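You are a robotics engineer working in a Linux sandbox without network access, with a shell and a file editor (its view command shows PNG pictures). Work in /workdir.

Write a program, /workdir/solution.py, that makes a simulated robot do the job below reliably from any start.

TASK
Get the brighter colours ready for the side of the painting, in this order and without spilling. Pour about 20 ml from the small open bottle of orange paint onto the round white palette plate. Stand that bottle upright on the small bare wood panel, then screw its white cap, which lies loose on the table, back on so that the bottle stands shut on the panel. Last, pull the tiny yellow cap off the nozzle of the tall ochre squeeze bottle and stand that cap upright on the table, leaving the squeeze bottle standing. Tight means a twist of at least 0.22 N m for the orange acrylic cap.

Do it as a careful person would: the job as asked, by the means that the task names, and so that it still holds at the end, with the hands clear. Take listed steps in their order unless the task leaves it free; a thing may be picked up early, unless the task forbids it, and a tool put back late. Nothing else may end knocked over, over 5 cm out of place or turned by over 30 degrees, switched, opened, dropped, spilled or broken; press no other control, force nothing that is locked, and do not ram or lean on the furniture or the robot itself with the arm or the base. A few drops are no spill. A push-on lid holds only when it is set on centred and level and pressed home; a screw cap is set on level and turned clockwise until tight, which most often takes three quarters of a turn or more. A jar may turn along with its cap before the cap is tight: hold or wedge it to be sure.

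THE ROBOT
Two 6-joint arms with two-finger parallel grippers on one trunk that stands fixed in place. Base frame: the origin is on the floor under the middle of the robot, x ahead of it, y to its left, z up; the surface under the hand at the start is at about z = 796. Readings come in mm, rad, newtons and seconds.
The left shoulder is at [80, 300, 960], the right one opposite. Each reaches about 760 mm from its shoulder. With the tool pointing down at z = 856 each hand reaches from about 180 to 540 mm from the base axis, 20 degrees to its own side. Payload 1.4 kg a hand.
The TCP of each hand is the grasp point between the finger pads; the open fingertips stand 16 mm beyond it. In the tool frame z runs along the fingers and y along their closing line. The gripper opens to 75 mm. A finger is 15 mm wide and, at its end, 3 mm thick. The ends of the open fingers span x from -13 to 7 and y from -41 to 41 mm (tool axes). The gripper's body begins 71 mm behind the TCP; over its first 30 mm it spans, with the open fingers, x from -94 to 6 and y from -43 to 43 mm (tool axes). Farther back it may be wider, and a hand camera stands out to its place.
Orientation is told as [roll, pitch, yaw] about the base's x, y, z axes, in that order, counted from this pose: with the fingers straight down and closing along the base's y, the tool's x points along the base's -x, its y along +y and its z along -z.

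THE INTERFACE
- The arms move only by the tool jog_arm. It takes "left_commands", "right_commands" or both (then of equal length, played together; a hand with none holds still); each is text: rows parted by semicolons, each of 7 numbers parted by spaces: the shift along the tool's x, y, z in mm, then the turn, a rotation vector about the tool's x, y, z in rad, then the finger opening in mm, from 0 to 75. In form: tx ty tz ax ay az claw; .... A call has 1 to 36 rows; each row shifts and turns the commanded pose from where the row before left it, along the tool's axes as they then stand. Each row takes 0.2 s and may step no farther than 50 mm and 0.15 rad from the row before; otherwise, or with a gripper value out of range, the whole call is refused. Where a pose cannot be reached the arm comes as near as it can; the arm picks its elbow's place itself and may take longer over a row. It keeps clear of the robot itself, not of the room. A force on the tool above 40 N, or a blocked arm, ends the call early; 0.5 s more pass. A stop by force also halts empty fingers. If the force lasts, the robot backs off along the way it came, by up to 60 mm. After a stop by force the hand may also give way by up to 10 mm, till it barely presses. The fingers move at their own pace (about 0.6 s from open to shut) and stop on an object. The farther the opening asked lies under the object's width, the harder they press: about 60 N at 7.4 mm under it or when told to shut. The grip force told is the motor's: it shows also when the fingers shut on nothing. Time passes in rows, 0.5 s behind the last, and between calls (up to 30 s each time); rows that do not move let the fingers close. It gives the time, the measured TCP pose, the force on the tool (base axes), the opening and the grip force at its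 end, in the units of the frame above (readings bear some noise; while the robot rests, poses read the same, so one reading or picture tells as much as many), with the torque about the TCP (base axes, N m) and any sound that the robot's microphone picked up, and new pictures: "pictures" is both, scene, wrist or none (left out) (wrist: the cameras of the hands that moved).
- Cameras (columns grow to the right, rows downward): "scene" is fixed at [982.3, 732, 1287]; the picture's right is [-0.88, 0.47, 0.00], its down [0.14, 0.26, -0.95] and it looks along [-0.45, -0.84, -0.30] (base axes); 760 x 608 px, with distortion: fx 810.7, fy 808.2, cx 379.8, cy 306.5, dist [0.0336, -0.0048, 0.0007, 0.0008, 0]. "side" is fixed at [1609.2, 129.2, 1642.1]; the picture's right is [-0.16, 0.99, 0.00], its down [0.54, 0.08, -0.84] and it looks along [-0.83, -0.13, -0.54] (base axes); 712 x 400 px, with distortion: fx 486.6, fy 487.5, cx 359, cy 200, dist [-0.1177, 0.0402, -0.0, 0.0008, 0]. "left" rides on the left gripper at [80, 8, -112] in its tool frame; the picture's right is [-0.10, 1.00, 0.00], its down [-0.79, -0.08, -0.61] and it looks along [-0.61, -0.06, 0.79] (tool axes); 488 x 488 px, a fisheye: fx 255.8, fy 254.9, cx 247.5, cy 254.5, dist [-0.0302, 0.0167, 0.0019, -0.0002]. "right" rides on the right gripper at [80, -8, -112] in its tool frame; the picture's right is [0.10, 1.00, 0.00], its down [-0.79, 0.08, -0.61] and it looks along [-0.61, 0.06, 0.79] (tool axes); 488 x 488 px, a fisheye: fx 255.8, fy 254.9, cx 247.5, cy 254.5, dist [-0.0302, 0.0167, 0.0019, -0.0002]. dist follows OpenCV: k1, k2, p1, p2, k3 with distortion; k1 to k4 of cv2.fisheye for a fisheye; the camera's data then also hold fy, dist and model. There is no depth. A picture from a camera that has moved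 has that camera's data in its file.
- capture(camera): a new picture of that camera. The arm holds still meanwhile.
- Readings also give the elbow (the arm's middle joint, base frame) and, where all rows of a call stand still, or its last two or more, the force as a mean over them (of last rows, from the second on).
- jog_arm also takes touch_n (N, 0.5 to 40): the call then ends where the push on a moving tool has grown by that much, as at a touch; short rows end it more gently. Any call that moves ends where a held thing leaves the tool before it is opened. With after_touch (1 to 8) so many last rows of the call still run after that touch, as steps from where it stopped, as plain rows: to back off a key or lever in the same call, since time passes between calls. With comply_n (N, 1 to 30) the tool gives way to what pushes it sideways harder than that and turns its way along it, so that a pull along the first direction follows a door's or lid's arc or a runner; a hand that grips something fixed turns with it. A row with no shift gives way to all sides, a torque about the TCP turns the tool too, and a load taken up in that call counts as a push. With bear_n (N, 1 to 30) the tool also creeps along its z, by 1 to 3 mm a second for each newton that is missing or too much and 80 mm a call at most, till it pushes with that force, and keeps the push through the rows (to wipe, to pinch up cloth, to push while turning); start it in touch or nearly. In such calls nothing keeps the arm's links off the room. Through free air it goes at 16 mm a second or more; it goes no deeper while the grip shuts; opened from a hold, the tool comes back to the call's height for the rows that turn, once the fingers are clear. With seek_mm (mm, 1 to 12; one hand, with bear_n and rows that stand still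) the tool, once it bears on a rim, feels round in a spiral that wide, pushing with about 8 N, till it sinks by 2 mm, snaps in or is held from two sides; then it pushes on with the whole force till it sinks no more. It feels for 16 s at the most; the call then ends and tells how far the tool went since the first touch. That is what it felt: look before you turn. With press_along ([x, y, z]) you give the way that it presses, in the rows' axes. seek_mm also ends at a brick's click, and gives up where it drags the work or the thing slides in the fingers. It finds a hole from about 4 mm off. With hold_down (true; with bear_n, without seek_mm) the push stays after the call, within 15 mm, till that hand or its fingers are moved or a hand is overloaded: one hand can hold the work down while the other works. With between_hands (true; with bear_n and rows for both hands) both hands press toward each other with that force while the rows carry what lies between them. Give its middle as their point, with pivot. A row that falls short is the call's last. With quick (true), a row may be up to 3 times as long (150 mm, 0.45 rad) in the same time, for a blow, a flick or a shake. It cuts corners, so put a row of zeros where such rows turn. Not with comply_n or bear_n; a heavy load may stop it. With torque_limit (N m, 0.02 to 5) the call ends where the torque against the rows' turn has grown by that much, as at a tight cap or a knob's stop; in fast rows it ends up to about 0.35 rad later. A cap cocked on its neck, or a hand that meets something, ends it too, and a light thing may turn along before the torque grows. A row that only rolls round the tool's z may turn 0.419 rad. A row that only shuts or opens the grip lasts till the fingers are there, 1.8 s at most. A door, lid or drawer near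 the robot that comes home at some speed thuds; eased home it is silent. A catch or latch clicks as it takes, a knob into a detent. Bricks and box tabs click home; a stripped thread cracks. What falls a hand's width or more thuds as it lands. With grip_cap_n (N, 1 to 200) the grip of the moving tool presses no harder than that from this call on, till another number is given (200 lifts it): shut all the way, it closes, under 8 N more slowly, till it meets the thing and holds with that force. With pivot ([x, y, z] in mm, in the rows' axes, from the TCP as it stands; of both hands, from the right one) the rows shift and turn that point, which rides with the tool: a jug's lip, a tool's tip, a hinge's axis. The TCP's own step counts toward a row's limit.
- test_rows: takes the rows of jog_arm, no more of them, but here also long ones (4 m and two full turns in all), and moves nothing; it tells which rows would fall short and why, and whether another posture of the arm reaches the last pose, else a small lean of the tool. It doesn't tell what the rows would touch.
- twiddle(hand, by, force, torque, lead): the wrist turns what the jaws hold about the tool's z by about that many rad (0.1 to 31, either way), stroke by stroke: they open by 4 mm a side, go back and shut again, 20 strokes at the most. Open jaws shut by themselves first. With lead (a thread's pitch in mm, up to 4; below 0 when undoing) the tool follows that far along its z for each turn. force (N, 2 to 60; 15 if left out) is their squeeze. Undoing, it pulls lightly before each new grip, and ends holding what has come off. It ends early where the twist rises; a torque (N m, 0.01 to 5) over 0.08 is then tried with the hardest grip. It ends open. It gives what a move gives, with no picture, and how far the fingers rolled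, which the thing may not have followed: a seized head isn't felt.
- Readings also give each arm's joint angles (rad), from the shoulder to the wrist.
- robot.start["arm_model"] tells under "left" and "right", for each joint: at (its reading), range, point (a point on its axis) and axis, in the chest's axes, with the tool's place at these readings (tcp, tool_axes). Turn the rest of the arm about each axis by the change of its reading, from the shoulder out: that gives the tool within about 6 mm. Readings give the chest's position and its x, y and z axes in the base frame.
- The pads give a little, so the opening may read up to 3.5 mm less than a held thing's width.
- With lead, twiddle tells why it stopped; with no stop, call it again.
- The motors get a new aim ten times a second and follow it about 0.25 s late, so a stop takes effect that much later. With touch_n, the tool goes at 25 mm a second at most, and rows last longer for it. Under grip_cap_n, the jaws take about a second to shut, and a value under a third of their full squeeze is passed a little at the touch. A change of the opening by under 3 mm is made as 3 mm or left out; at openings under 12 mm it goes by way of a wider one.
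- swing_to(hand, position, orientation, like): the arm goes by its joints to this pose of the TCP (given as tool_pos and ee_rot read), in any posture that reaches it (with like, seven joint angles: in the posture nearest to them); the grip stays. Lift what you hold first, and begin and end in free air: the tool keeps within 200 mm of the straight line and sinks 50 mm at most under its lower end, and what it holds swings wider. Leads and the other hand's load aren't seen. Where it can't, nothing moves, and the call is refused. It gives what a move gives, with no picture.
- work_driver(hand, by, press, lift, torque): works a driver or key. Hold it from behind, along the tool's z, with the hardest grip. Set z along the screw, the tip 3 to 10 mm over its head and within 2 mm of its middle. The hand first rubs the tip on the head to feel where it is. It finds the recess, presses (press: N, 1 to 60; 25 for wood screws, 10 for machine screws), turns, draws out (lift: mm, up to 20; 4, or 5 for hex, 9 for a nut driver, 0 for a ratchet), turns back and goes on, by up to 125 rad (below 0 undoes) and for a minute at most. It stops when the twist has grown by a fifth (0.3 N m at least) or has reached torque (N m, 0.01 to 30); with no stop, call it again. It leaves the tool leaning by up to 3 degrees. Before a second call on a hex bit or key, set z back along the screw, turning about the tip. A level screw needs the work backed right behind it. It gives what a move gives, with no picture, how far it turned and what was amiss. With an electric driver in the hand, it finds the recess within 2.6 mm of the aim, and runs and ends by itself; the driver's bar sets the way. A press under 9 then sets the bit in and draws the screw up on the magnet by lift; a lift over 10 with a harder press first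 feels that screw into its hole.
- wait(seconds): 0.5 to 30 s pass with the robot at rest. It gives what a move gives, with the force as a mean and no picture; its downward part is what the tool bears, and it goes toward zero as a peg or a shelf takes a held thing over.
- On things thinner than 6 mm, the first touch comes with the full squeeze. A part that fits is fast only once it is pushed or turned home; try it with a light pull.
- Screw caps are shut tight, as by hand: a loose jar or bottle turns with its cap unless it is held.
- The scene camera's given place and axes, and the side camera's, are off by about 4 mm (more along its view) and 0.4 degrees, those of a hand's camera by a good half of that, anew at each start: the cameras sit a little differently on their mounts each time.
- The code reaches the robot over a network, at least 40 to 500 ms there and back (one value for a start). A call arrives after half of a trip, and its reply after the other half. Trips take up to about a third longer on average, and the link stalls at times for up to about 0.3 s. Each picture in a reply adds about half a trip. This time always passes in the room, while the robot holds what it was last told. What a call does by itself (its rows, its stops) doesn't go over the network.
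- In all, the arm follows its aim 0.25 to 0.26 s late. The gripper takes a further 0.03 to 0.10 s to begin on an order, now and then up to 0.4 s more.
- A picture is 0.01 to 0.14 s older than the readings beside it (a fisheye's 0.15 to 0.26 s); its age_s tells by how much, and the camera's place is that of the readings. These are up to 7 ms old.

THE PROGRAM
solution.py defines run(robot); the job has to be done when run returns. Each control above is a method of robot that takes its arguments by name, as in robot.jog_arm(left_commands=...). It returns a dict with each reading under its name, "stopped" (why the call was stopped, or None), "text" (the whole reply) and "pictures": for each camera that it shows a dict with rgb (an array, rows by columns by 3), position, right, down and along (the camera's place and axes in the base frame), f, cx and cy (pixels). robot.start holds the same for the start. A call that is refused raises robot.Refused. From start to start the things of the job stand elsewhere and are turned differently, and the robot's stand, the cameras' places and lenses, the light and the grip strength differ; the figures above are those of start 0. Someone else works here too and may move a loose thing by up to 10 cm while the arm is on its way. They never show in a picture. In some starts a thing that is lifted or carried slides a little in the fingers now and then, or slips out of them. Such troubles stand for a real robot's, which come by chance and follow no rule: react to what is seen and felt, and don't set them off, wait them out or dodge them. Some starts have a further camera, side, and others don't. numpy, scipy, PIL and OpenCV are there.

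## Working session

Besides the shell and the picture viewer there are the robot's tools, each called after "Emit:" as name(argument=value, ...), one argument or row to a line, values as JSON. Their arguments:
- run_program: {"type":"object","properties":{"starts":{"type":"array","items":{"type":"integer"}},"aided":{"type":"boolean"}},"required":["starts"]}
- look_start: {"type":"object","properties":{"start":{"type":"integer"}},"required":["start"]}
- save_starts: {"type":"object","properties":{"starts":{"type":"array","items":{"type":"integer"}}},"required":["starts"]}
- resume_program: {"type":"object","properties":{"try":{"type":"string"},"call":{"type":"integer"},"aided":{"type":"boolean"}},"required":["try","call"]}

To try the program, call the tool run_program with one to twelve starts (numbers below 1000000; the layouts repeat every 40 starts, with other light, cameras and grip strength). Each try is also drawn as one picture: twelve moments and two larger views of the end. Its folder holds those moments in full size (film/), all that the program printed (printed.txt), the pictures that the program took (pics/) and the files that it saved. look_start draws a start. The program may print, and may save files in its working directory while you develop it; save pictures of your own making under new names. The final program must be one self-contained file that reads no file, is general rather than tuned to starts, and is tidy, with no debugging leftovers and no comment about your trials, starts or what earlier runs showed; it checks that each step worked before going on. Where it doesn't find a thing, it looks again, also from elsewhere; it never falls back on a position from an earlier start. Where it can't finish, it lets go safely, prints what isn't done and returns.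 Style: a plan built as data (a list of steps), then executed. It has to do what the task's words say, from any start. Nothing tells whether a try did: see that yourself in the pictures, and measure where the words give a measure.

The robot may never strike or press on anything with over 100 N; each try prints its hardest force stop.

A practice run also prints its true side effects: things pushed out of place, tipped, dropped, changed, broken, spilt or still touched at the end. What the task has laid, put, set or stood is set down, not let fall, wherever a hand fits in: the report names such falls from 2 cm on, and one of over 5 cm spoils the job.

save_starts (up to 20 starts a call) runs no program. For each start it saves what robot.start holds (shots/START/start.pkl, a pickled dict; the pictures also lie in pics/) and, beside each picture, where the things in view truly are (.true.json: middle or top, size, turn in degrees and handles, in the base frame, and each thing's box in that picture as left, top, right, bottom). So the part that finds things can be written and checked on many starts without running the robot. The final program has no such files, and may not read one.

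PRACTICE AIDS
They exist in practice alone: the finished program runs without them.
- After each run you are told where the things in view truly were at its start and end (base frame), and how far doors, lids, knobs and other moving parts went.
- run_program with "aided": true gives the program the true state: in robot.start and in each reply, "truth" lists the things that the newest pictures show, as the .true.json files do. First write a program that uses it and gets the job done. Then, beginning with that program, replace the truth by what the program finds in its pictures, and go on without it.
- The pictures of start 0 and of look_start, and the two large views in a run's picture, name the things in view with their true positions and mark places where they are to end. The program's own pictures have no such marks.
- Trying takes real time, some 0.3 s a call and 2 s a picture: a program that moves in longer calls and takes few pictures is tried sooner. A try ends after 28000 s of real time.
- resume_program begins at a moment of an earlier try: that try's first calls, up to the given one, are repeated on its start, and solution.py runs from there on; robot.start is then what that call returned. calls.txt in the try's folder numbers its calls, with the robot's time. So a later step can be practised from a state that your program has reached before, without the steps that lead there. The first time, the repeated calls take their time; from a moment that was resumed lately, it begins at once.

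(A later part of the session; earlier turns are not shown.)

```bash
cd /workdir; cat src/30_shapes.py src/40_belief.py
```

```text
# ---------------------------------------------------------------- the things' shapes

class Shape:
    """Something with an outline; its origin is its middle."""
    own = False
    turns = (0,)

    def probes(self, eye):
        """Points to sample for a quick match, with the eye in the x z plane: inside and outside."""
        points, outward, plain = self.outline(pose(), eye)
        pick = np.flatnonzero(~plain)
        pick = pick[np.argsort(np.arctan2(points[pick, 1], points[pick, 2] - points[pick, 0]))]
        pick = pick[::max(1, len(pick) // 32)]
        depth = np.clip(self.radius / 6, 1.5, 8) * outward[pick]
        return np.stack([points[pick] - depth, points[pick] + depth])

    def match(self, view, pixels):
        """How well each pair of probes suits the shape, from -1 to 1."""
        inside, outside = sample(view.like[self.colour], pixels)
        if self.colour != "white":
            return inside - outside
        step = np.subtract(*sample(view.logs, pixels))
        cooler = np.clip((step[..., 2] - step[..., 1]) / 0.05, -1, 1)
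        return inside * (ramp(step[..., 1], 0.02, 0.12) + cooler * outside) / 2


class Turned(Shape):
    """A solid of revolution about z, from its profile of (height, radius)."""

    def __init__(self, colour, profile, spacing, plain=()):
        self.colour, self.spacing, self.plain = colour, spacing, plain
        self.profile = np.array(profile, float)
        self.height, self.radius = self.profile.max(0)

    def radius_at(self, height):
        heights = self.profile[:, 0] + np.arange(len(self.profile)) * 1e-4
        return np.interp(height, heights, self.profile[:, 1], left=-1, right=-1)

    def outline(self, place, eye):
        """Points on the outline seen from eye, their outward normals, and which lack the colour."""
        axis = place[:3, 2]
        foot = place[:3, 3] - axis * self.height / 2
        eye_height = (eye - foot) @ axis
        toward = unit(eye - foot - eye_height * axis)
        distance = (eye - foot) @ toward
        rows = []
        for (low, r0), (high, r1) in zip(self.profile[:-1], self.profile[1:]):
            if high - low < 1.5:
                continue
            flare = (r1 - r0) / (high - low)
            spacing = self.spacing / (2 if r0 < 0.7 * self.radius else 1)
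            count = max(1, round(np.hypot(high - low, r1 - r0) / spacing))
            for share in (np.arange(count) + 0.5) / count:
                height, radius = low + share * (high - low), r0 + share * (r1 - r0)
                cosine = (radius + flare * (eye_height - height)) / (distance + 1e-9)
                if abs(cosine) < 1:
                    rows += [(height, radius, side * np.arccos(cosine), flare, 0) for side in (-1, 1)]
        for height, radius in self.profile:
            count = max(12, int(8 * radius / self.spacing))
            rows += [(height, radius, (k + 0.5) * 2 * np.pi / count, 0, 1) for k in range(count)]
        height, radius, angle, flare, ring = np.array(rows).T
        radial = np.cos(angle)[:, None] * toward + np.sin(angle)[:, None] * np.cross(axis, toward)
        points = foot + height[:, None] * axis + radius[:, None] * radial
        across = np.cross(points - eye, np.cross(axis, radial))
        across *= np.sign((across * radial).sum(1))[:, None]
        outward = unit(np.where(ring[:, None] > 0, across, radial - flare[:, None] * axis))

        depths = np.linspace(-1, 1, 81)
        depths *= np.abs(depths) * self.radius * 3
        free = np.ones(len(points), bool)
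        for gap in np.array([1, 4]) * max(0.15, self.radius * 0.006):
            beside = points + gap * outward
            line = (beside - foot)[:, None] + depths[:, None] * unit(beside - eye)[:, None]
            along = line @ axis
            off = np.sqrt(np.maximum((line * line).sum(-1) - along * along, 0))
            free &= ~(off < self.radius_at(along)).any(1)
        free |= self.creases(height, eye_height)
        plain = np.zeros(len(points), bool)
        for low, high in self.plain:
            plain |= (height > low) & (height <= high)
        return points[free], outward[free], plain[free]

    def creases(self, height, eye_height):
        """Which rim points show as edges though they lie within the outline."""
        return False

    def hull(self, place):
        ring = np.array([level(heading) for heading in range(0, 360, 20)])
        return carry(place, np.vstack([radius * ring + (height - self.height / 2) * UP
                                       for height, radius in self.profile]))


class Lid(Turned):
    """A white cap: an even, bright, cool disc over a darker wall, on a pale ground."""

    def creases(self, height, eye_height):
        return (height == self.height) & (eye_height > 2 * self.height)

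    def probes(self, eye):
        ring = np.array([level(heading) for heading in range(15, 360, 30)])
        top = UP * self.height / 2
        wall = np.array([level(heading) for heading in np.linspace(-50, 50, 12)])
        return np.stack([top + 0.75 * self.radius * ring, top + 1.25 * self.radius * ring,
                         self.radius * wall - top / 3, 2.3 * self.radius * ring - top])

    def match(self, view, pixels):
        disc, beside, wall, ground = sample(view.logs, pixels)
        step = disc - beside
        brighter = band(step[..., 1], -0.02, 0.08, 0.8, 1.2)
        cooler = np.clip((disc - ground) @ [0, -20, 20], -1, 1)
        shaded = ramp(np.median(ground[..., 1], 1, keepdims=True) - wall[..., 1], -0.05, 0.1)
        uneven = np.abs(disc[..., 1] - np.median(disc[..., 1], 1, keepdims=True))
        dark = ramp(disc[..., 1] - ground[..., 1], 0.6, 1)
        white = sample(view.like["white"], pixels[0])
        return white * (brighter + cooler + shaded) / 3 - np.minimum(3 * uneven, 1) - dark / 2


def polyline(corners, spacing):
    """Evenly spread points along a chain of corners, and the chain's direction at each."""
    points, tangents = [], []
    for a, b in zip(corners[:-1], corners[1:]):
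        count = max(1, round(np.linalg.norm(b - a) / spacing))
        points += [a + (b - a) * (k + 0.5) / count for k in range(count)]
        tangents += [unit(b - a)] * count
    return np.array(points), np.array(tangents)


class Board(Shape):
    """A flat rectangular board."""
    turns = range(0, 180, 10)

    def __init__(self, colour, width, length, height):
        self.colour, self.height, self.radius = colour, height, min(width, length) / 2
        signs = np.array([(1, 1, 1), (-1, 1, 1), (-1, -1, 1), (1, -1, 1), (1, 1, 1)])
        self.corners = signs * [width / 2, length / 2, height / 2]

    def outline(self, place, eye):
        points, tangents = polyline(carry(place, self.corners), 6)
        outward = np.cross(tangents, place[:3, 2])
        facing = ((eye - points) * outward).sum(1) > 0
        return points - facing[:, None] * self.height * place[:3, 2], outward, np.zeros_like(facing)

    def probes(self, eye):
        return super().probes(UP * 1e3)


class Fingers(Shape):
    """The ends of the two fingers as their own hand's camera sees them; the origin is the TCP."""
    own, colour = True, "black"
    EDGE = np.array([(-28.8, 0, -19), (-5.8, 0, 15.1), (5.2, 0, 16.2),
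                     (5.6, 3.4, 15.6), (6.2, 6.8, -11.6), (6.7, 19, -41.6)], float)

    def __init__(self, opening):
        self.opening = opening

    def outline(self, place, eye):
        points, outward = [], []
        for side in (1, -1):
            corners = carry(place, (self.EDGE + [0, self.opening / 2, 0]) * [1, side, 1])
            along, tangents = polyline(corners, 2)
            points.append(along)
            outward.append(side * unit(np.cross(tangents, along - eye)))
        points = np.vstack(points)
        return points, np.vstack(outward), np.zeros(len(points), bool)

    def hulls(self, place):
        """Convex point sets that cover the fingers and the gripper's body."""
        tip = np.vstack([self.EDGE[:5], (6, 0, -12)])
        root = np.vstack([self.EDGE[[0, 4]], (-25, 0, -12), (6, 0, -12), (6, 0, -60),
                          (6, 27, -58), (6, 27, -68), (-60, 0, -62)])
        sets = [(part + [0, self.opening / 2, 0]) * [1, side, 1]
                for part in (tip, root) for side in (1, -1)]
        sets.append([(7, y, z) for y in (-50, -25, 0, 25, 50) for z in (-65, -96)])
        sets.append([(-20, y, z) for y in (-30, 30) for z in (-90, -130, -180)])
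        return [carry(place, points) for points in sets]


BOTTLE = Turned("orange", [(0, 21), (4, 23.8), (92, 23.8), (96.5, 22.3), (114.5, 13.3), (114.5, 14.7),
                           (116.7, 14.7), (116.7, 11.8), (133, 11.8)],
                4, plain=[(13, 40), (56, 80), (113, 117)])
SQUEEZE_PROFILE = [(0, 29.6), (3.2, 31.5), (144, 31.5), (154.5, 26.3), (158.6, 23.2), (165.5, 13),
                   (165.5, 14.5), (179.2, 14.5), (179.2, 9), (183.9, 8), (188, 4.9), (199.5, 3.3)]
SQUEEZE = Turned("ochre", SQUEEZE_PROFILE + [(199.5, 4.3), (210.3, 4.4)], 6, plain=[(158, 178)])
CAP = Lid("white", [(0, 15), (16, 15)], 2.5)
TIP = Turned("ochre", [(0, 4.3), (10.8, 4.4)], 1)
PLATE = Turned("white", [(0, 122.5), (3, 122.5)], 12)
ROLL = Turned("white", [(0, 40), (279, 40)], 9)
PAIL = Turned("blue", [(0, 72), (112, 88)], 9, plain=[(105, 112)])
PANEL = Board("wood", 127, 152, 9)


def likeness(view, shape, places):
    """For a shape standing at each place (x, y, z, turn): how well it matches the picture."""
    scores = np.zeros(len(places))
    toward = view.eye - places[:, :3]
    distance = np.linalg.norm(toward, axis=1)
    heading = places[:, 3] if len(shape.turns) > 1 else np.arctan2(toward[:, 1], toward[:, 0])
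    groups = np.round(7 * np.arcsin(toward[:, 2] / distance)) + 100 * np.round(2 * np.log(distance))
    for group in np.unique(groups):
        members = np.flatnonzero(groups == group)
        probes = shape.probes(np.array([np.hypot(*toward[members, :2].T).mean(), 0, toward[members, 2].mean()]))
        for index in np.array_split(members, len(members) // 500 + 1):
            pixels = view.pixel(places[index, None, :3] + probes[:, None] @ rot(-heading[index, None] * UP))
            seen = sample(view.clear, pixels[:2]).prod(0)
            counts = np.maximum(seen.sum(1), 0.7 * seen.shape[1] + 1)
            scores[index] = (shape.match(view, pixels) * seen).sum(1) / counts
    return scores


def search(view, shape, floor, centre, radius, tries=4):
    """Fits of a shape that stands at height floor near centre, as (merit, fit), the best first."""
    steps = np.arange(-radius, radius, np.clip(shape.radius / 5, 2, 10))
    x, y, turn = (v.ravel() for v in np.meshgrid(centre[0] + steps, centre[1] + steps, np.radians(shape.turns)))
    places = np.column_stack([x, y, 0 * x + floor + shape.height / 2, turn])
    size = view.focal[0] * shape.radius / np.linalg.norm(places[:, :3] - view.eye, axis=1)
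    usable = (np.abs(view.pixel(places[:, :3]) - view.centre) < view.centre + size[:, None]).all(1)
    usable &= (size > 5) & (size < view.focal[0]) & (np.hypot(x - centre[0], y - centre[1]) < radius)
    places, found = places[usable], []
    scores = likeness(view, shape, places)
    for _ in range(tries):
        if not len(scores) or scores.max() < 0.1:
            break
        best = scores.argmax()
        guess = pose(places[best, :3], rot(places[best, 3] * UP))
        fit = fit_outline(view, shape, guess, spread([25, 25, 8], [1, 1, 10]), 4)
        if fit:
            found.append((scores[best] + fit.share, fit))
        scores[np.linalg.norm(places[:, :3] - places[best, :3], axis=1) < min(2 * shape.radius, 50)] = -1
    return sorted(found, key=lambda entry: -entry[0])


# ---------------------------------------------------------------- what is known

# floor: the height that the shape stands at; proof: the evidence needed to count it as found;
# bulk: upright cylinders (radius, top above the table) that the arms keep clear of.
Kind = namedtuple("Kind", "shape floor proof bulk")
THINGS = {
    "bottle": Kind(BOTTLE, PAINTING_Z, 0.6, [(24, 110), (15, 142)]),
    "squeeze": Kind(SQUEEZE, TABLE_Z, 0.6, [(32, 155), (15, 180), (6, 211)]),
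    "plate": Kind(PLATE, TABLE_Z + 26, 0.6, [(122, 33)]),
    "panel": Kind(PANEL, TABLE_Z, 0.65, []),
    "pail": Kind(PAIL, TABLE_Z, 0.7, [(92, 210)]),
    "roll": Kind(ROLL, TABLE_Z, 0.7, [(50, 280)]),
    "cap": Kind(CAP, TABLE_Z, 0.8, [(15, 16)]),
    "tip": Kind(TIP, TABLE_Z, 0.8, [(5, 11)]),
}
OBSTACLES = ("pail", "roll")
WORK_MIDDLE, WORK_RADIUS = (600, -200), 480
GROUND = np.mgrid[-WORK_RADIUS:WORK_RADIUS:4, -WORK_RADIUS:WORK_RADIUS:4].reshape(2, -1).T + WORK_MIDDLE
NEAR_RADIUS = 170       # how far round its last place a thing is sought first
JOINT_OFFSETS = np.radians([0.45, 0.9, 0.5, 1.3, 1.3, 2.9])
FLANGE_OFFSET, WOBBLE = spread(4.5, 1), spread(2, 0.5)


class Belief:
    """A Kalman filter whose state is made of named parts of six numbers each."""

    def __init__(self):
        self.slots, self.state, self.cov = {}, np.zeros(0), np.zeros((0, 0))
        self.base, self.holder, self.joints, self.watchers = {}, {}, {}, {}
        for hand in HANDS:
            self.restart(hand + " joints", JOINT_OFFSETS)
            self.restart(hand + " flange", FLANGE_OFFSET)
            self.restart(hand + " wobble", WOBBLE)
            self.restart(hand + " camera", spread(2.5, 0.3))
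        for camera in ("scene", "side"):
            self.restart(camera + " camera", spread([4, 4, 8], 0.4))

    def restart(self, name, sigma):
        if name not in self.slots:
            self.slots[name] = slice(len(self.state), len(self.state) + 6)
            self.state, self.cov = np.pad(self.state, (0, 6)), np.pad(self.cov, (0, 6))
        slot = self.slots[name]
        self.state[slot] = self.cov[slot] = self.cov[:, slot] = 0
        self.loosen(name, sigma)

    def loosen(self, name, sigma):
        self.cov[self.slots[name], self.slots[name]] += np.diag(np.square(sigma))

    def part(self, name):
        return self.state[self.slots[name]]

    def doubt(self, name):
        """The standard deviation of a thing's position along its least certain direction."""
        slot = self.slots[name]
        return np.sqrt(np.linalg.eigvalsh(self.cov[slot, slot][:3, :3]).max())

    def moved(self, hand, joints):
        """Take in new joint readings: what was learnt of the wobble fades with the way gone."""
        kept = np.exp(-np.linalg.norm(joints - self.joints.get(hand, joints)) / 0.8)
        slot = self.slots[hand + " wobble"]
        self.state[slot] *= kept
        self.cov[slot] *= kept
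        self.cov[:, slot] *= kept
        self.loosen(hand + " wobble", WOBBLE * np.sqrt(1 - kept ** 2))
        self.joints[hand] = joints

    def slant(self, hand):
        """How the hand sits on its arm: a lasting offset, and a wobble that changes with posture."""
        return nudge(pose(), self.part(hand + " flange") + self.part(hand + " wobble"))

    def tool(self, hand):
        """The true pose of a hand's TCP."""
        return forward(hand, self.joints[hand] + self.part(hand + " joints")) @ self.slant(hand)

    def readings_for(self, hand, tools):
        """The joint readings at which the TCP truly has these poses, and their margins."""
        joints, margin = solve(hand, tools @ inverse(self.slant(hand)))
        joints = joints - self.part(hand + " joints")
        return joints, np.minimum(margin + 0.05, np.minimum(joints - JOINT_LOW, JOINT_HIGH - joints).min(-1))

    def camera(self, view):
        mounted = view.told @ nudge(pose(), self.part(view.name + " camera"))
        if view.name not in HANDS:
            return mounted
        return self.tool(view.name) @ inverse(forward(view.name, self.joints[view.name])) @ mounted

    def put(self, name, place, sigma, holder=None):
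        """Start a thing anew at a pose, standing free or riding with a hand."""
        self.base[name] = inverse(self.tool(holder)) @ place if holder else place
        self.holder[name], self.watchers[name] = holder, set()
        self.restart(name, sigma)

    def in_hand(self, name):
        return nudge(self.base[name], self.part(name))

    def place(self, name):
        if name == "room":
            return pose()
        if name in HANDS:
            return self.tool(name)
        holder = self.holder[name]
        return self.tool(holder) @ self.in_hand(name) if holder else self.in_hand(name)

    def at(self, name):
        return self.place(name)[:3, 3]

    def slopes(self, function, names):
        """A function of the state, and its derivatives by the parts with these names."""
        value = function()
        jacobian = np.zeros((len(value), len(self.state)))
        for part, slot in self.slots.items():
            if part.split()[0] in names:
                for k in range(slot.start, slot.stop):
                    self.state[k] += 1e-4
                    jacobian[:, k] = (function() - value) / 1e-4
                    self.state[k] -= 1e-4
        return value, jacobian

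    def seen(self, view, name):
        """The pose that a thing should seem to have, given the pose that the view assumes."""
        return view.pose @ inverse(self.camera(view)) @ self.place(name)

    def expect(self, view, name):
        """That pose, and the standard deviations of its six numbers."""
        guess = self.seen(view, name)
        _, jacobian = self.slopes(lambda: difference(self.seen(view, name), guess),
                                  (view.name, name, self.holder.get(name)))
        return guess, np.sqrt(np.diag(jacobian @ self.cov @ jacobian.T))

    def fuse(self, view, name, fit, floor, gate=25.0):
        """Take in a fit unless it contradicts what is known; floor adds to its covariance."""
        miss, jacobian = self.slopes(lambda: difference(self.seen(view, name), fit.pose),
                                     (view.name, name, self.holder.get(name)))
        weight = inverse(jacobian @ self.cov @ jacobian.T + inverse(fit.information) + floor)
        if miss @ weight @ miss > gate:
            return False
        if view.name not in HANDS:
            if view.name in self.watchers[name]:      # a fixed camera only repeats its errors
                return True
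            self.watchers[name].add(view.name)
        gain = self.cov @ jacobian.T @ weight
        self.state -= gain @ miss
        self.cov -= gain @ jacobian @ self.cov
        self.cov = (self.cov + self.cov.T) / 2
        view.pose = self.camera(view)
        return True


def fit_floor(view, fit, shape):
    """The covariance that an outline fit has on top of its own."""
    sight = fit.pose[:3, 3] - view.eye
    pixel = np.linalg.norm(sight) / view.focal[0]
    floor = np.diag(spread(0.2 + 0.3 * pixel, 1.5) ** 2)
    floor[:3, :3] += np.outer(sight, sight) * (0.004 + 0.35 * pixel / shape.radius) ** 2
    return floor


Sighting = namedtuple("Sighting", "view weight fit cov")


def agreeing(sightings, first):
    """The weightiest sighting of each view that may be of the same thing as the first."""
    chosen = {id(first.view): first}
    for other in sorted(sightings, key=lambda sighting: -sighting.weight):
        gap = other.fit.pose[:3, 3] - first.fit.pose[:3, 3]
        if gap @ np.linalg.solve(other.cov + first.cov, gap) < 9:
            chosen.setdefault(id(other.view), other)
    return list(chosen.values())


def mean_place(sightings, kind):
    """The pose of a standing thing that suits its sightings best."""
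    weights = [inverse(one.cov) * one.weight for one in sightings]
    middle = np.linalg.solve(sum(weights), sum(w @ one.fit.pose[:3, 3] for w, one in zip(weights, sightings)))
    axes = max(sightings, key=lambda one: one.weight).fit.pose[:3, :3]
    return pose([*middle[:2], kind.floor + kind.shape.height / 2], rot(UP * np.arctan2(axes[1, 0], axes[0, 0])))


class Sight:
    """Turns pictures into knowledge."""

    def __init__(self, belief):
        self.belief, self.sure = belief, set()
        self.sightings = {name: [] for name in THINGS}
        self.votes = {name: np.zeros(len(GROUND)) for name in OBSTACLES}

    def forget(self, name):
        self.sure.discard(name)
        self.sightings[name].clear()

    def plain_view(self, name, picture, opening=None):
        """A view with the best known pose, and without the camera's own hand."""
        view = View(name, picture)
        view.pose = self.belief.camera(view)
        if name in HANDS:
            for points in Fingers(opening).hulls(self.belief.tool(name)):
                view.hide(points)
        return view

    def open_view(self, name, picture, opening=None):
        """A view whose pose, for a hand's camera, is first refined by the fingers and the room."""
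        belief, view = self.belief, self.plain_view(name, picture, opening)
        if name not in HANDS:
            return view
        if opening > OPEN - 1:
            guess, sigma = belief.expect(view, name)
            fit = fit_outline(view, Fingers(opening), guess, spread(4, 0.3), 2 + 1.5 * sigma[:3].max())
            if fit and fit.share > 0.8:
                belief.fuse(view, name, fit, np.diag(spread(0.6, 1) ** 2))
        span = min(2 + 3 * np.degrees(belief.expect(view, "room")[1][3:].max()), 11)
        fit = fit_room(view, span)
        if fit and fit.count >= 7.5 * span:     # the wider the search, the more lines must agree
            belief.fuse(view, "room", fit, np.diag(spread(1, 0.35) ** 2), 16)
        return view

    def shaded(self, view, name, rim=2):
        """The view without the parts where other known things stand in front of a thing."""
        belief, view = self.belief, copy(view)
        view.clear, view.pose = view.clear.copy(), belief.camera(view)
        for other in self.sure & {"bottle", "squeeze"} - {name}:
            nearer = (np.linalg.norm(belief.at(other)[:2] - view.eye[:2]) + 15
                      < np.linalg.norm(belief.at(name)[:2] - view.eye[:2]))
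            if nearer or name in ("panel", "plate"):
                view.hide(THINGS[other].shape.hull(belief.place(other)), rim)
        return view

    def track(self, view, name, start=None):
        """Fit a thing where it is thought to be, or from a start nearby; tell whether it is there."""
        shape, view = THINGS[name].shape, self.shaded(view, name)
        guess, sigma = self.belief.expect(view, name)
        pixel = np.linalg.norm(guess[:3, 3] - view.eye) / view.focal[0]
        reach = np.clip(1.5 + sigma[:3].max() / pixel, 2, 8)
        if start is not None:
            guess, reach = pose(start, guess[:3, :3]), 3
        fit = fit_outline(view, shape, guess, 3 * sigma + spread(2, 1), reach)
        return bool(fit and fit.share >= 0.65 and self.belief.fuse(view, name, fit, fit_floor(view, fit, shape)))

    def gather(self, view, name):
        """Search a view for a thing; give the sightings, of all views so far, that agree best."""
        kind, sightings = THINGS[name], self.sightings[name]
        view.pose = self.belief.camera(view)
        sightings[:] = [one for one in sightings if np.linalg.norm(one.view.eye - view.eye) > 30]
        region = (self.belief.at(name), NEAR_RADIUS) if name in self.sure else (WORK_MIDDLE, WORK_RADIUS)
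        for merit, fit in search(view, kind.shape, kind.floor, *region):
            sight = fit.pose[:3, 3] - view.eye
            if merit > 0.9 and abs(fit.pose[2, 3] - kind.floor - kind.shape.height / 2) < 30:
                cov = np.outer(sight, sight) * 0.04 ** 2 + np.eye(3) * (4 + 0.01 * np.linalg.norm(sight)) ** 2
                sightings.append(Sighting(view, merit - 0.9, fit, cov))
        groups = [agreeing(sightings, sighting) for sighting in sightings]
        return max(groups, key=lambda group: sum(one.weight for one in group), default=[])

    def take_bearings(self, view):
        """Put the obstacles where most views' bearings cross: outlines hardly tell how far off they are."""
        view.pose = self.belief.camera(view)
        for name, votes in self.votes.items():
            kind, own = THINGS[name], 0
            middle = kind.floor + kind.shape.height / 2
            for merit, fit in search(view, kind.shape, kind.floor, WORK_MIDDLE, WORK_RADIUS):
                if abs(fit.pose[2, 3] - middle) < 30:
                    sight, off = (fit.pose[:3, 3] - view.eye)[:2], GROUND - fit.pose[:2, 3]
                    along, width = unit(sight), 12 + 4000 / np.linalg.norm(sight)
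                    misses = (off @ along / 110) ** 2 + (off @ [-along[1], along[0]] / width) ** 2
                    own = np.maximum(own, max(merit - 0.8, 0) * np.exp(-misses / 2))
            votes += own
            if votes.max() > 0.1:
                self.belief.put(name, pose([*GROUND[votes.argmax()], middle]), spread(20 / max(votes.max(), 1), 1))
            if votes.max() > kind.proof:
                self.sure.add(name)

    def notice(self, view, name):
        """Find a standing thing where it was, else elsewhere; tell whether the view shows it."""
        kind, known = THINGS[name], name in self.sure
        found = known and self.track(view, name)
        if not found:
            group = self.gather(view, name)
            own = [one.fit.pose[:3, 3] for one in group if one.view is view]
            if known and own and self.track(view, name, own[0]):
                found = True
            else:
                found = bool(own) and sum(one.weight for one in group) >= kind.proof
                if found or group and not known:
                    self.belief.put(name, mean_place(group, kind),
                                    spread([20, 20, 2], [2, 2, 5] if name == "plate" else [0.2, 0.2, 5]))
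                if found:
                    self.sure.add(name)
                    self.track(view, name, own[0])
        if found:
            self.sightings[name].clear()
        return found
```

```bash
cd /workdir; cat src/50_arm.py src/60_job.py
```

```text
# ---------------------------------------------------------------- moving an arm

FRICTION = np.radians([0.18, 0.09, 0.07, 0.17, 0.2, 0.25])   # how far a joint trails its command,
FRICTION_GAIN = np.radians([0, 0.95, 1, 1.6, 0, 0]) / 1e3    # and how much more for each mm of lever
FRICTION_ONSET = 0.003                                       # rad of way in which that builds up
STIFFNESS = np.array([80, 80, 50, 10, 10, 10]) * 1e3         # N mm for each rad
BIAS_RANGE = 60.0                                            # mm of way for which a correction holds
LOAD_POINT = pose([30, 0, 8])
ROW_SHIFT, ROW_TURN, CALL_ROWS = 45.0, 0.14, 36


def steps_between(a, b, shift, turn):
    change = difference(b, a)
    return max(1, int(np.ceil(max(np.linalg.norm(change[:3]) / shift, np.linalg.norm(change[3:]) / turn))))


def trace(poses, shift, turn):
    """Poses along the straight ways through the given ones, the first left out."""
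    return np.concatenate([between(a, b, steps_between(a, b, shift, turn))
                           for a, b in zip(poses[:-1], poses[1:])])


class Arm:
    """One soft arm: brings its TCP to true poses by making up for friction, load and offsets."""

    def __init__(self, robot, hand, belief):
        self.robot, self.hand, self.belief = robot, hand, belief
        self.opening, self.load, self.emptied = OPEN, 0.0, False
        self.read(robot.start)
        self.rest_here()

    def read(self, reply):
        self.reply, self.gap = reply, reply[self.hand + "_finger_gap"]
        self.emptied = self.emptied or "left the tool" in (reply.get("stopped") or "")
        self.joints = solve(self.hand, read_pose(reply, self.hand))[0]
        self.belief.moved(self.hand, self.joints)

    def rest_here(self):
        """Take the present pose for the commanded one, as the robot does after a stop."""
        self.command, self.goal, self.aimed = forward(self.hand, self.joints), self.tool, self.joints
        self.drag, self.bias = np.zeros(6), np.zeros(6)

    @property
    def tool(self):
        return self.belief.tool(self.hand)

    def lead(self, joints, load):
        """By how much the joints' commands must lead them, against friction and a load."""
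        heights = (forward(self.hand, joints + 1e-4 * np.eye(7, 6)) @ LOAD_POINT)[:, 2, 3]
        levers = (heights[:6] - heights[6]) / 1e-4
        return (FRICTION + FRICTION_GAIN * np.abs(levers)) * self.drag + load * levers / STIFFNESS

    def send(self, commands, rest=1, **options):
        """Command these poses, then rest for some rows; return why the arm stopped, or None."""
        commands = trace([self.command, *commands], ROW_SHIFT, ROW_TURN)
        commands = list(commands) + [commands[-1]] * rest
        for first in range(0, len(commands), CALL_ROWS):
            rows = []
            for command in commands[first:first + CALL_ROWS]:
                step = difference(inverse(self.command) @ command, pose())
                rows.append(" ".join(f"{value:.5f}" for value in [*step, self.opening]))
                self.command = command
            self.read(self.robot.jog_arm(**{self.hand + "_commands": "; ".join(rows)}, **options))
            if self.reply["stopped"]:
                self.rest_here()
                return self.reply["stopped"]
        if "out of reach" in self.reply["text"]:       # the robot has given up part of the command
            self.command = forward(self.hand, self.joints + self.lead(self.joints, self.load))
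        return None

    def follow(self, tools, load=None, **options):
        """Go through true poses, one a row, while the load in newtons changes to a new one."""
        load, commands = self.load if load is None else load, []
        for tool, weight in zip(tools, np.linspace(self.load, load, len(tools) + 1)[1:]):
            self.bias *= np.exp(-np.linalg.norm(difference(tool, self.goal)[:3]) / BIAS_RANGE)
            joints = self.belief.readings_for(self.hand, nudge(tool, self.bias))[0]
            self.drag = np.clip(self.drag + (joints - self.aimed) / FRICTION_ONSET, -1, 1)
            self.goal, self.aimed = tool, joints
            joints = np.clip(joints + self.lead(joints, weight), JOINT_LOW + 0.04, JOINT_HIGH - 0.02)
            commands.append(forward(self.hand, joints))
        self.load = load
        return self.send(commands if len(commands) > 2 else between(self.command, commands[-1], 3), **options)

    def go(self, *goals, pace=25.0, **options):
        """Go straight to each goal in turn, by pace mm a row."""
        stopped = self.follow(trace([self.goal, *goals], pace, pace / 250), **options)
        if stopped:
            raise Failed(f"the {self.hand} arm was stopped: {stopped}")

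    def off(self, goal):
        """How far the TCP is from a goal, in mm, with each degree of turn counted as one."""
        change = difference(goal, self.tool)
        return max(np.linalg.norm(change[:3]), np.degrees(np.linalg.norm(change[3:])))

    def settle(self, goal, within=1.2, tries=4):
        """Work off the rest of the error, in free air."""
        for _ in range(tries):
            if self.off(goal) > within:
                self.bias += 0.7 * difference(self.goal, self.tool)
                self.go(goal, pace=10)

    def grip(self, opening, force=200):
        """Move the fingers. The arm's lead is eased meanwhile, or their jolt would let it slide on."""
        self.opening = opening
        self.send(between(forward(self.hand, self.joints), self.command, 3)[:1], rest=4, grip_cap_n=force)
        self.emptied = False


# ---------------------------------------------------------------- keeping clear

CLEARANCE = 30.0


class Space:
    """Measures the room round an arm and finds ways through it."""

    def __init__(self, belief, arms):
        self.belief, self.arms = belief, arms
        self.random = np.random.default_rng(0)

    def spheres(self, hand, tools, joints, opening):
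        """Spheres round an arm, its hand and what that carries."""
        belief, own = self.belief, [hand_spheres(opening)]
        for name in belief.base:
            if belief.holder[name] == hand:
                shape = THINGS[name].shape
                reach = max(shape.height / 2 - 0.8 * shape.radius, 0)
                centres = carry(belief.in_hand(name), np.linspace(-reach, reach, 5)[:, None] * UP)
                own.append(np.column_stack([centres, np.full(5, shape.radius)]))
        own = np.vstack(own)
        centres = tools[..., None, :3, 3] + own[:, :3] @ np.swapaxes(tools[..., :3, :3], -1, -2)
        own = np.concatenate([centres, 0 * centres[..., :1] + own[:, 3:]], -1)
        return np.concatenate([arm_spheres(hand, joints), own], -2)

    def room(self, hand, tools, opening=None, ignore=(), wary=1):
        """At each tool pose: the least clearance, and the rad left to the nearest joint limit.

        Things count as wider by wary times the doubt about their places.
        """
        belief = self.belief
        joints, margin = belief.readings_for(hand, tools)
        spheres = self.spheres(hand, tools, joints + belief.part(hand + " joints"),
                               opening or self.arms[hand].gap)
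        centres, radii = spheres[..., :3], spheres[..., 3]
        gaps = np.full(radii.shape, 200.0) if "table" in ignore else centres[..., 2] - PANEL_Z
        for name in belief.base:
            if name not in ignore and not belief.holder[name]:
                away = np.linalg.norm(centres[..., :2] - belief.at(name)[:2], axis=-1)
                for radius, top in THINGS[name].bulk:
                    out = away - radius - wary * min(belief.doubt(name), 20)
                    up = centres[..., 2] - TABLE_Z - top
                    gaps = np.minimum(gaps, np.where((out > 0) & (up > 0), np.hypot(out, up), np.maximum(out, up)))
        for other, arm in self.arms.items():
            if other != hand and other not in ignore:
                for *centre, radius in self.spheres(other, arm.tool, solve(other, arm.tool)[0], arm.gap):
                    gaps = np.minimum(gaps, np.linalg.norm(centres - centre, axis=-1) - radius)
        gaps[..., 3:] = np.minimum(gaps[..., 3:], np.maximum(centres[..., 3:, 0] - 130, centres[..., 3:, 2] - 1050))
        return (gaps - radii).min(-1), margin

    def waypoints(self, hand, ends, count):
        """Random free poses near the way between two. They differ from that way in heading, not in lean."""
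        random, way = self.random, np.concatenate([ends.repeat(3, 0), between(*ends, 10)])
        points = way[random.integers(0, len(way), 8 * count)]
        points[:, :3, 3] += random.normal([-20, 0, 60], [80, 70, 60], (8 * count, 3)) * random.uniform(
            0.3, 1.3, (8 * count, 1))
        points[:, :3, :3] = rot(random.normal(0, 0.3, (8 * count, 1)) * UP) @ points[:, :3, :3]
        room, margin = self.room(hand, points)
        return points[(room > CLEARANCE) & (margin > 0.1)][:count]

    def route(self, hand, goal):
        """Poses to go through to a goal: the cheapest path in a net of random waypoints."""
        ends = np.array([self.arms[hand].tool, goal])
        room, margin = self.room(hand, ends)
        at_ends, least_margin = np.minimum(room, CLEARANCE) - 3, min(margin.min() - 0.02, 0.06)

        def lack(ways):
            """For each straight way, by how much its clearance falls short of what it has to have."""
            tools = np.array([between(a, b, 16) for a, b in ways])
            gone = np.linalg.norm(tools[:, :, None, :3, 3] - ends[:, :3, 3], axis=-1)
            needed = np.minimum((at_ends + 0.2 * np.maximum(gone - 15, 0)).min(-1), CLEARANCE)
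            room, margin = self.room(hand, tools)
            return np.maximum(needed - room, 400 * (least_margin - margin)).max(1).clip(0)

        for count, tolerance in ((0, 0), (60, 3), (200, 10), (400, 20)):
            points = np.concatenate([ends, self.waypoints(hand, ends, count)]) if count else ends
            lengths = np.linalg.norm(points[:, None, :3, 3] - points[:, :3, 3], axis=-1)
            linked = lengths <= np.sort(lengths)[:, min(count, 12), None]
            linked[:2] = True
            pairs = np.argwhere(np.triu(linked | linked.T, 1))
            lacks, costs = np.zeros_like(lengths), np.zeros_like(lengths)
            lacks[tuple(pairs.T)] = lack(points[pairs])
            costs[tuple(pairs.T)] = (60 + lengths + 20 * lacks + 2 * lacks ** 2)[tuple(pairs.T)]
            onward, path = dijkstra(costs, directed=False, indices=1, return_predecessors=True)[1], [0]
            while path[-1] != 1:
                path.append(onward[path[-1]])
            if (lacks + lacks.T)[path[:-1], path[1:]].max() <= tolerance:
                return points[path[1:]]
        raise Failed(f"no clear way for the {hand} arm")


# ---------------------------------------------------------------- the robot at work

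# Poses from which the right hand's camera overlooks the table: position, heading, dip.
LOOKOUTS = [((400, -270, 1080), 0, 60), ((420, -130, 1060), -25, 50), ((440, -340, 1060), 15, 72),
            ((470, -170, 1080), -50, 55), ((380, -100, 1080), 20, 60), ((520, -180, 1100), -20, 45),
            ((350, -200, 1100), -30, 70)]


class Job:
    """The robot, what it knows, and the moves and looks that all steps share."""

    def __init__(self, robot):
        self.robot, self.belief = robot, Belief()
        self.sight = Sight(self.belief)
        self.arms = {hand: Arm(robot, hand, self.belief) for hand in HANDS}
        self.left, self.right = self.arms["left"], self.arms["right"]
        self.space = Space(self.belief, self.arms)
        self.fixed = [name for name in ("scene", "side") if name in robot.start["pictures"]]
        self.left_home = shifted(self.left.tool, 80 * UP)
        self.poured, self.free_spot = 0.0, None

    def look(self, camera):
        picture = self.robot.capture(camera=camera)["pictures"][camera]
        return self.sight.open_view(camera, picture, self.arms[camera].gap if camera in HANDS else None)

    def carried(self):
        return [name for name, holder in self.belief.holder.items() if holder]

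    def standing(self, *names):
        return [name for name in names if not self.belief.holder.get(name)]

    def travel(self, arm, goal, pace=25.0):
        """Go to a goal round all things, after a look whether the bottles stand where they did."""
        view = self.look("scene")
        for name in self.standing("bottle", "squeeze"):
            self.sight.notice(view, name)
        arm.go(*self.space.route(arm.hand, goal), pace=pace)

    def lookouts(self):
        """Go to each free lookout in turn and give the view from there."""
        for position, heading, dip in LOOKOUTS:
            tool = pose(position, aim(heading, dip))
            room, margin = self.space.room("right", tool)
            if room > 35 and margin > 0.1:
                self.travel(self.right, tool)
                yield self.look("right")

    def make_way(self):
        next(self.lookouts(), None)

    def is_there(self, name, position, view):
        """Whether a view, or else a fixed camera, shows a thing at about this position."""
        seen = self.sight.notice(view, name) or any(self.sight.notice(self.look(camera), name)
                                                    for camera in self.fixed)
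        return seen and np.linalg.norm(self.belief.at(name) - position) < 15

    def find(self, name, hand="right"):
        """Make sure where a thing is: near its last place from here, else anywhere from the lookouts."""
        for camera in dict.fromkeys([hand, "right", *self.fixed]):
            if name in self.sight.sure and self.sight.notice(self.look(camera), name):
                return
        self.sight.forget(name)
        if not any(self.sight.notice(view, name) for view in self.lookouts()):
            raise Failed(f"the {name} was not found")

    def merits(self, arm, ways, enough=40, **rules):
        """For ways (lists of tool poses): their room up to enough, much less if tight, more for a bent elbow."""
        joints, margin = self.belief.readings_for(arm.hand, ways)
        margin, elbow = margin.min(1), joints[..., 2].min(1)
        room, reached = margin * 400 - 100, margin > 0
        if reached.any():
            room[reached] = np.minimum(self.space.room(arm.hand, ways[reached], **rules)[0].min(1),
                                       400 * (margin[reached] - 0.03))
        ease = 10 * np.minimum(margin, 0.4) + 30 * np.minimum(elbow, 1.1)
        return np.minimum(room, enough) + 0.05 * np.minimum(room, 100) + 3 * np.minimum(room - 8, 0) + ease

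    def best(self, arm, ways, costs, purpose, enough=40, **rules):
        """The index of the way with most merit after its cost; if room is short, doubts are set aside."""
        for wary, least in ((1, -10), (-1, -20)):
            index = np.argmax(self.merits(arm, np.array(ways), enough, wary=wary, **rules) - costs)
            room, margin = self.space.room(arm.hand, np.array(ways[index]), wary=wary, **rules)
            if room.min() > least and margin.min() > 0:
                return index
        raise Failed(f"there is no room to {purpose}")

    def approach(self, arm, name, way, within):
        """Go along the three poses that way() gives for a thing, with a look at each.

        If the thing is gone from its place, back out and return False.
        """
        passed = []
        for stage, (tolerance, leeway) in enumerate(((12, 40), (5, 20), (within, 10))):
            if stage:
                arm.go(way()[stage], pace=12)
            for _ in range(4):
                before = self.belief.at(name)
                there = self.sight.notice(self.look(arm.hand), name)
                if not there or np.linalg.norm(self.belief.at(name) - before) > leeway:
                    if passed:
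                        arm.go(*passed[::-1], pace=12)
                    return False
                if arm.off(way()[stage]) < tolerance:
                    break
                arm.settle(way()[stage], 0.8 * tolerance)
            passed.append(arm.tool)
        return True

    def holds(self, name):
        return not self.right.emptied and abs(self.right.gap + 1 - 2 * THINGS[name].shape.radius) < 3.5

    def check_hold(self, name):
        """See how a carried thing now sits in the right hand; give the view."""
        if not self.holds(name):
            raise Failed(f"the {name} slipped out of the fingers")
        view = self.look("right")
        for sigma in (spread(0.5, 0.5), spread([4, 0.5, 4], [1, 5, 1]), spread([8, 0.5, 8], [2, 12, 2])):
            self.belief.loosen(name, sigma)
            if self.sight.track(view, name):
                break
        return view

    def release(self, arm, name, floor, opening):
        """Open the fingers round a thing that stands at height floor."""
        arm.grip(opening, 20)
        middle = self.belief.at(name) * [1, 1, 0] + (floor + THINGS[name].shape.height / 2) * UP
        self.belief.put(name, pose(middle), spread([4, 4, 1.5], 0.3))


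def survey(job):
    """Find all things, and calibrate the right arm on the way."""
    sight, names = job.sight, ("bottle", "squeeze", "plate", "panel", "cap")

    def study(view):
        for name in names:
            if view.name == "right" or name != "cap":
                sight.notice(view, name)
        sight.take_bearings(view)

    views = {camera: sight.open_view(camera, job.robot.start["pictures"][camera], OPEN)
             for camera in [*job.fixed, *HANDS]}
    for camera in [*job.fixed, "right"]:
        study(views[camera])
    job.right.go(shifted(job.right.tool, 90 * UP - 20 * level(0)))
    for count, view in enumerate(job.lookouts(), 1):
        study(view)
        if count == 3:
            sight.take_bearings(job.look("scene"))      # the arm may have hidden things at first
        if count >= 3 and sight.sure >= {*names, *OBSTACLES}:
            break
    missing = set(names) - sight.sure
    if missing:
        raise Failed("not found: " + ", ".join(sorted(missing)))
```

```bash
cd /workdir; cat src/70_bottle.py
```

```text
# ---------------------------------------------------------------- the orange bottle

CLASPS = {"right": (82, 0), "left": (75, 7)}    # the TCP's height, and how far short of the axis it stays
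GRIP_DIP, BOTTLE_FORCE, BOTTLE_WEIGHT = 16.0, 45, 1.85
LIP_RADIUS = 11.8
CARRY_TILT, FIRST_TILT, LAST_TILT = 40, 64, 97
BOTTLE_RIM = 5                      # pixels round the bottle that do not count as paint
PUDDLE_DEPTH = 14.0                 # from the plate's rim down to the paint's surface
AREA_PER_ML = 230.0                 # the paint spreads till it is a good 4 mm deep
ML_PER_DEGREE = 4.3                 # what more tilt lets out in the end
FLOW_LAG = 4.0                      # seconds by which the flow trails the tilt
RUN_ON = 1.7                        # seconds for which it still runs after a picture


def side_way(foot, heading, hand="right"):
    """Tool poses that lead from the side onto the bottle standing at foot."""
    height, short = CLASPS[hand]
    grasp = pose(foot + height * UP - short * level(heading), aim(heading, GRIP_DIP))
    return [shifted(grasp, up * UP - back * level(heading)) for back, up in ((75, 35), (50, 8), (0, 0))]


def foot_of(job, name):
    return job.belief.at(name) - UP * THINGS[name].shape.height / 2


def clasp_bottle(job, arm):
    """Close a hand round the standing bottle, looking all the way whether it is still there."""
    for _ in range(4):
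        foot = foot_of(job, "bottle")
        headings = range(-100, 101, 5)
        costs = 0.25 * np.array(headings) if arm is job.left else 0     # leave room for the right hand
        heading = headings[job.best(arm, [side_way(foot, heading, arm.hand) for heading in headings], costs,
                                    "reach the bottle", opening=OPEN, ignore=("table", "bottle"))]
        job.travel(arm, side_way(foot, heading, arm.hand)[0])
        if job.approach(arm, "bottle", lambda: side_way(foot_of(job, "bottle"), heading, arm.hand), 2.5):
            arm.grip(0, BOTTLE_FORCE)
            if 42 < arm.gap < 52:
                return
            arm.grip(OPEN)
            arm.go(*side_way(foot, heading, arm.hand)[1::-1])
        job.find("bottle", arm.hand)
    raise Failed("the fingers did not close on the bottle")


def take_bottle(job):
    arm = job.right
    if job.belief.holder["bottle"]:
        return
    clasp_bottle(job, arm)
    job.belief.put("bottle", job.belief.place("bottle"), spread(2, 1.5), "right")
    arm.go(shifted(arm.tool, 25 * UP), shifted(arm.tool, 70 * UP), pace=12, load=BOTTLE_WEIGHT)
    job.check_hold("bottle")


def upright(job, name, heading):
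    """The axes that a carried thing has when it is upright and the tool points along a heading."""
    along = job.belief.in_hand(name)[2, :3]
    return rot(UP * (np.radians(heading) - np.arctan2(along[1], along[0])))


def stood(job, name, foot, heading):
    """The tool pose at which a carried thing stands upright on foot."""
    place = pose(foot + UP * THINGS[name].shape.height / 2, upright(job, name, heading))
    return place @ inverse(job.belief.in_hand(name))


Pouring = namedtuple("Pouring", "lip heading toward")


def tipped(job, pouring, tilts):
    """The tool poses at which the bottle is tilted by so many degrees over the pouring spot."""
    tilts = np.radians(np.array(tilts, float))
    toward = level(pouring.toward)
    turn = rot(tilts[:, None] * np.cross(UP, toward))
    hanging = BOTTLE.height * np.cos(tilts) + (BOTTLE.radius - LIP_RADIUS) * np.sin(tilts)
    lips = pouring.lip + np.maximum(TABLE_Z + 60 + hanging - pouring.lip[2], 0)[:, None] * UP
    middles = lips - turn @ (UP * BOTTLE.height / 2 + LIP_RADIUS * toward)
    return pose(middles, turn @ upright(job, "bottle", pouring.heading)) @ inverse(job.belief.in_hand("bottle"))


def in_sight(job, view, tools, spots):
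    """For each tool pose, the share of a full puddle round its spot that the camera would see."""
    cameras = tools @ inverse(job.right.tool) @ view.pose
    ring = np.array([level(heading) for heading in range(0, 360, 30)])
    puddles = spots[:, None] + np.vstack([22 * ring[::2], 46 * ring])
    return sample(view.clear, view.lens((puddles - cameras[:, None, :3, 3]) @ cameras[:, :3, :3])).mean(1)


def choose_pouring(job):
    """The way to pour that has most room, with the lip low over the plate and the puddle in sight."""
    plate, random = job.belief.at("plate"), job.space.random
    view = job.check_hold("bottle")
    view.hide(BOTTLE.hull(job.belief.place("bottle")), BOTTLE_RIM)
    # A trial is the lip's offset from the plate, the tool's heading, and the turn from it to the pour.
    trials = random.uniform([-45, -45, 45, -100, -130], [45, 45, 115, 100, 130], (4000, 5))
    for scatter in (10, 6, 3, 0):
        trials = trials[(np.hypot(*trials[:, :2].T) < 50) & (trials[:, 2] > 45) & (trials[:, 2] < 125)
                        & (np.abs(trials[:, 4]) > 35)]
        pourings = [Pouring(plate + trial[:3], trial[3], trial[3] + trial[4]) for trial in trials]
        ways = np.array([tipped(job, pouring, (CARRY_TILT, FIRST_TILT, 80, LAST_TILT)) for pouring in pourings])
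        spots = plate + trials[:, :3] * [1, 1, 0] - PUDDLE_DEPTH * UP
        hidden = 2 - in_sight(job, view, ways[:, 2], spots) - in_sight(job, view, ways[:, 3], spots)
        costs = (0.15 * np.hypot(*trials[:, :2].T) + 0.2 * trials[:, 2]
                 + 0.1 * np.abs(np.abs(trials[:, 4]) - 90) + 50 * hidden)
        if not scatter:
            return pourings[job.best(job.right, ways, costs, "pour", enough=28)]
        leaders = trials[np.argsort(-job.merits(job.right, ways, enough=28) + costs)[:25]]
        trials = np.vstack([leaders, np.repeat(leaders, 20, 0) + random.normal(0, scatter, (500, 5))])


def paint_on_plate(job, view):
    """Millilitres of orange paint on the plate, from the area of its puddle; None if the plate is gone."""
    view, plate = job.sight.shaded(view, "plate", BOTTLE_RIM), job.belief.place("plate")
    rim = fit_outline(view, PLATE, plate, spread(4, 1), 4)
    if not rim or rim.share < 0.3:
        return None
    steps = np.arange(-100.0, 101)
    offsets = np.stack(np.meshgrid(steps, steps, [-PUDDLE_DEPTH]), -1)[:, :, 0]
    orange = sample(view.like["paint"] * view.clear, view.pixel(plate[:3, 3] + offsets)) > 0.5
    orange &= np.linalg.norm(offsets[..., :2], axis=-1) < 98
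    orange = cv2.morphologyEx(orange.astype(np.uint8), cv2.MORPH_OPEN, np.ones((7, 7)))
    outlines = cv2.findContours(orange, cv2.RETR_EXTERNAL, cv2.CHAIN_APPROX_NONE)[0]
    return sum(cv2.contourArea(cv2.convexHull(outline)) for outline in outlines) / AREA_PER_ML


def lean_over_plate(job):
    """Bring the bottle over the plate and tilt it to short of pouring; give the way to pour."""
    arm = job.right
    for _ in range(4):
        job.find("plate")
        pouring, plate = choose_pouring(job), job.belief.at("plate")
        job.travel(arm, tipped(job, pouring, [CARRY_TILT])[0], pace=15)
        for tilt in (CARRY_TILT, FIRST_TILT):
            arm.go(*tipped(job, pouring, [(CARRY_TILT + tilt) / 2, tilt]), pace=15)
            if not job.is_there("plate", plate, job.check_hold("bottle")):
                arm.go(*tipped(job, pouring, [CARRY_TILT]), pace=15)
                break
        else:
            arm.settle(tipped(job, pouring, [FIRST_TILT])[0], 4)
            return pouring
    raise Failed("the plate was not under the bottle")


def trickle(job, pouring, tilt, millilitres):
    """Tilt on by small steps till the puddle, with what is still to run, is full; give the last tilt."""
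    arm, last_tilt, history = job.right, LAST_TILT, []
    for _ in range(60):
        arm.follow(tipped(job, pouring, [tilt]), rest=3, pictures="wrist")
        seen = paint_on_plate(job, job.sight.plain_view("right", arm.reply["pictures"]["right"], arm.gap))
        if seen is None or not job.holds("bottle"):
            break
        history.append((arm.reply["time"], seen))
        seconds, grown = np.subtract(history[-1], history[-2:][0])
        rate = max(grown, 0) / max(seconds, 1)
        if seen + (RUN_ON + seconds / 2) * rate > millilitres or tilt >= last_tilt and rate < 0.1:
            break
        if seen - history[0][1] < 0.3:
            step = 1.5
        else:
            step = np.clip(0.6 * (millilitres + 2 - seen - FLOW_LAG * rate) / ML_PER_DEGREE, 0, 1)
        if seen - history[0][1] > 2:       # whatever the pictures show, so much more tilt must do
            last_tilt = min(last_tilt, tilt + (millilitres - seen) / ML_PER_DEGREE + 1)
        tilt = min(tilt + step, last_tilt)
    arm.go(*tipped(job, pouring, [tilt - 6, tilt - 12]), pace=15)
    return tilt


def pour(job, millilitres):
    """Pour while the hand's camera measures the puddle, and top it up if it is short."""
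    arm, pouring = job.right, None
    for _ in range(4):
        if job.poured > 0.87 * millilitres:
            break
        if pouring is None:
            pouring, tilt = lean_over_plate(job), FIRST_TILT
        tilt = trickle(job, pouring, tilt, millilitres + 0.7) - 2
        job.robot.wait(seconds=1.5)
        seen = paint_on_plate(job, job.check_hold("bottle"))
        job.poured = job.poured if seen is None else seen
        if seen is None or job.poured > 0.87 * millilitres:
            arm.go(*tipped(job, pouring, np.linspace(tilt - 15, CARRY_TILT, 4)), pace=15)
            pouring = None
    if job.poured <= 0.87 * millilitres:
        raise Failed("too little paint came out")
    print(f"About {job.poured:.0f} ml of paint lie on the plate.")


def choose_stand(job):
    """Where on the panel to stand the bottle, as an offset from its middle, and the tool's heading."""
    top = job.belief.at("panel") * [1, 1, 0] + PANEL_Z * UP
    offsets = [np.zeros(3)] + [reach * level(heading) for reach in (12, 24) for heading in range(0, 360, 45)]
    trials = [(offset, heading) for offset in offsets for heading in range(-60, 101, 10)]
    ways = [[stood(job, "bottle", top + offset - back * level(heading), heading) for back in (0, 30, 60)]
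            for offset, heading in trials]
    spots = top + np.array([offset for offset, _ in trials])
    stretch = np.linalg.norm((spots - SHOULDER["left"])[:, :2], axis=1)
    screwing = np.array([[pinched("cap", spot + (BOTTLE.height - SEAT_DEPTH) * UP, heading, max(SCREW_DIPS))
                          for heading in (40, 50, 60)] for spot in spots])
    crowding = 35 - job.space.room("right", screwing, SCREW_OPENING, ignore=("table",))[0].min(1)
    costs = (0.2 * np.linalg.norm(spots - top, axis=1) + 0.5 * np.maximum(stretch - 670, 0)
             + np.maximum(crowding, 0))
    return trials[job.best(job.right, ways, costs, "stand the bottle on the panel", ignore=("table",))]


def check_on_panel(job):
    job.find("bottle")
    if np.abs(carry(inverse(job.belief.place("panel")), job.belief.at("bottle"))[:2]).max() > 45:
        raise Failed("the bottle does not stand on the panel")


def stand_bottle(job):
    arm, belief = job.right, job.belief

    def over_spot(height):
        return stood(job, "bottle", belief.at("panel") * [1, 1, 0] + offset + (PANEL_Z + height) * UP, heading)

    for _ in range(4):
        job.find("panel")
        (offset, heading), panel = choose_stand(job), belief.at("panel")
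        job.travel(arm, over_spot(50), pace=15)
        if job.is_there("panel", panel, job.check_hold("bottle")):
            break
    else:
        raise Failed("the panel was not under the bottle")
    arm.go(over_spot(12), pace=10)
    job.check_hold("bottle")
    arm.settle(over_spot(10), 2)
    arm.go(over_spot(0), pace=4)
    for depth in (2, 8, 14):
        arm.follow([over_spot(-depth)] * 3, load=0)
        if foot_of(job, "bottle")[2] > PANEL_Z - depth - 5:
            break
    job.release(arm, "bottle", PANEL_Z, OPEN)
    arm.go(*side_way(foot_of(job, "bottle"), heading)[1::-1], pace=12)
    check_on_panel(job)


def hold_bottle(job):
    """Steady the bottle with the left hand, once the right hand has made way."""
    job.make_way()
    clasp_bottle(job, job.left)
```

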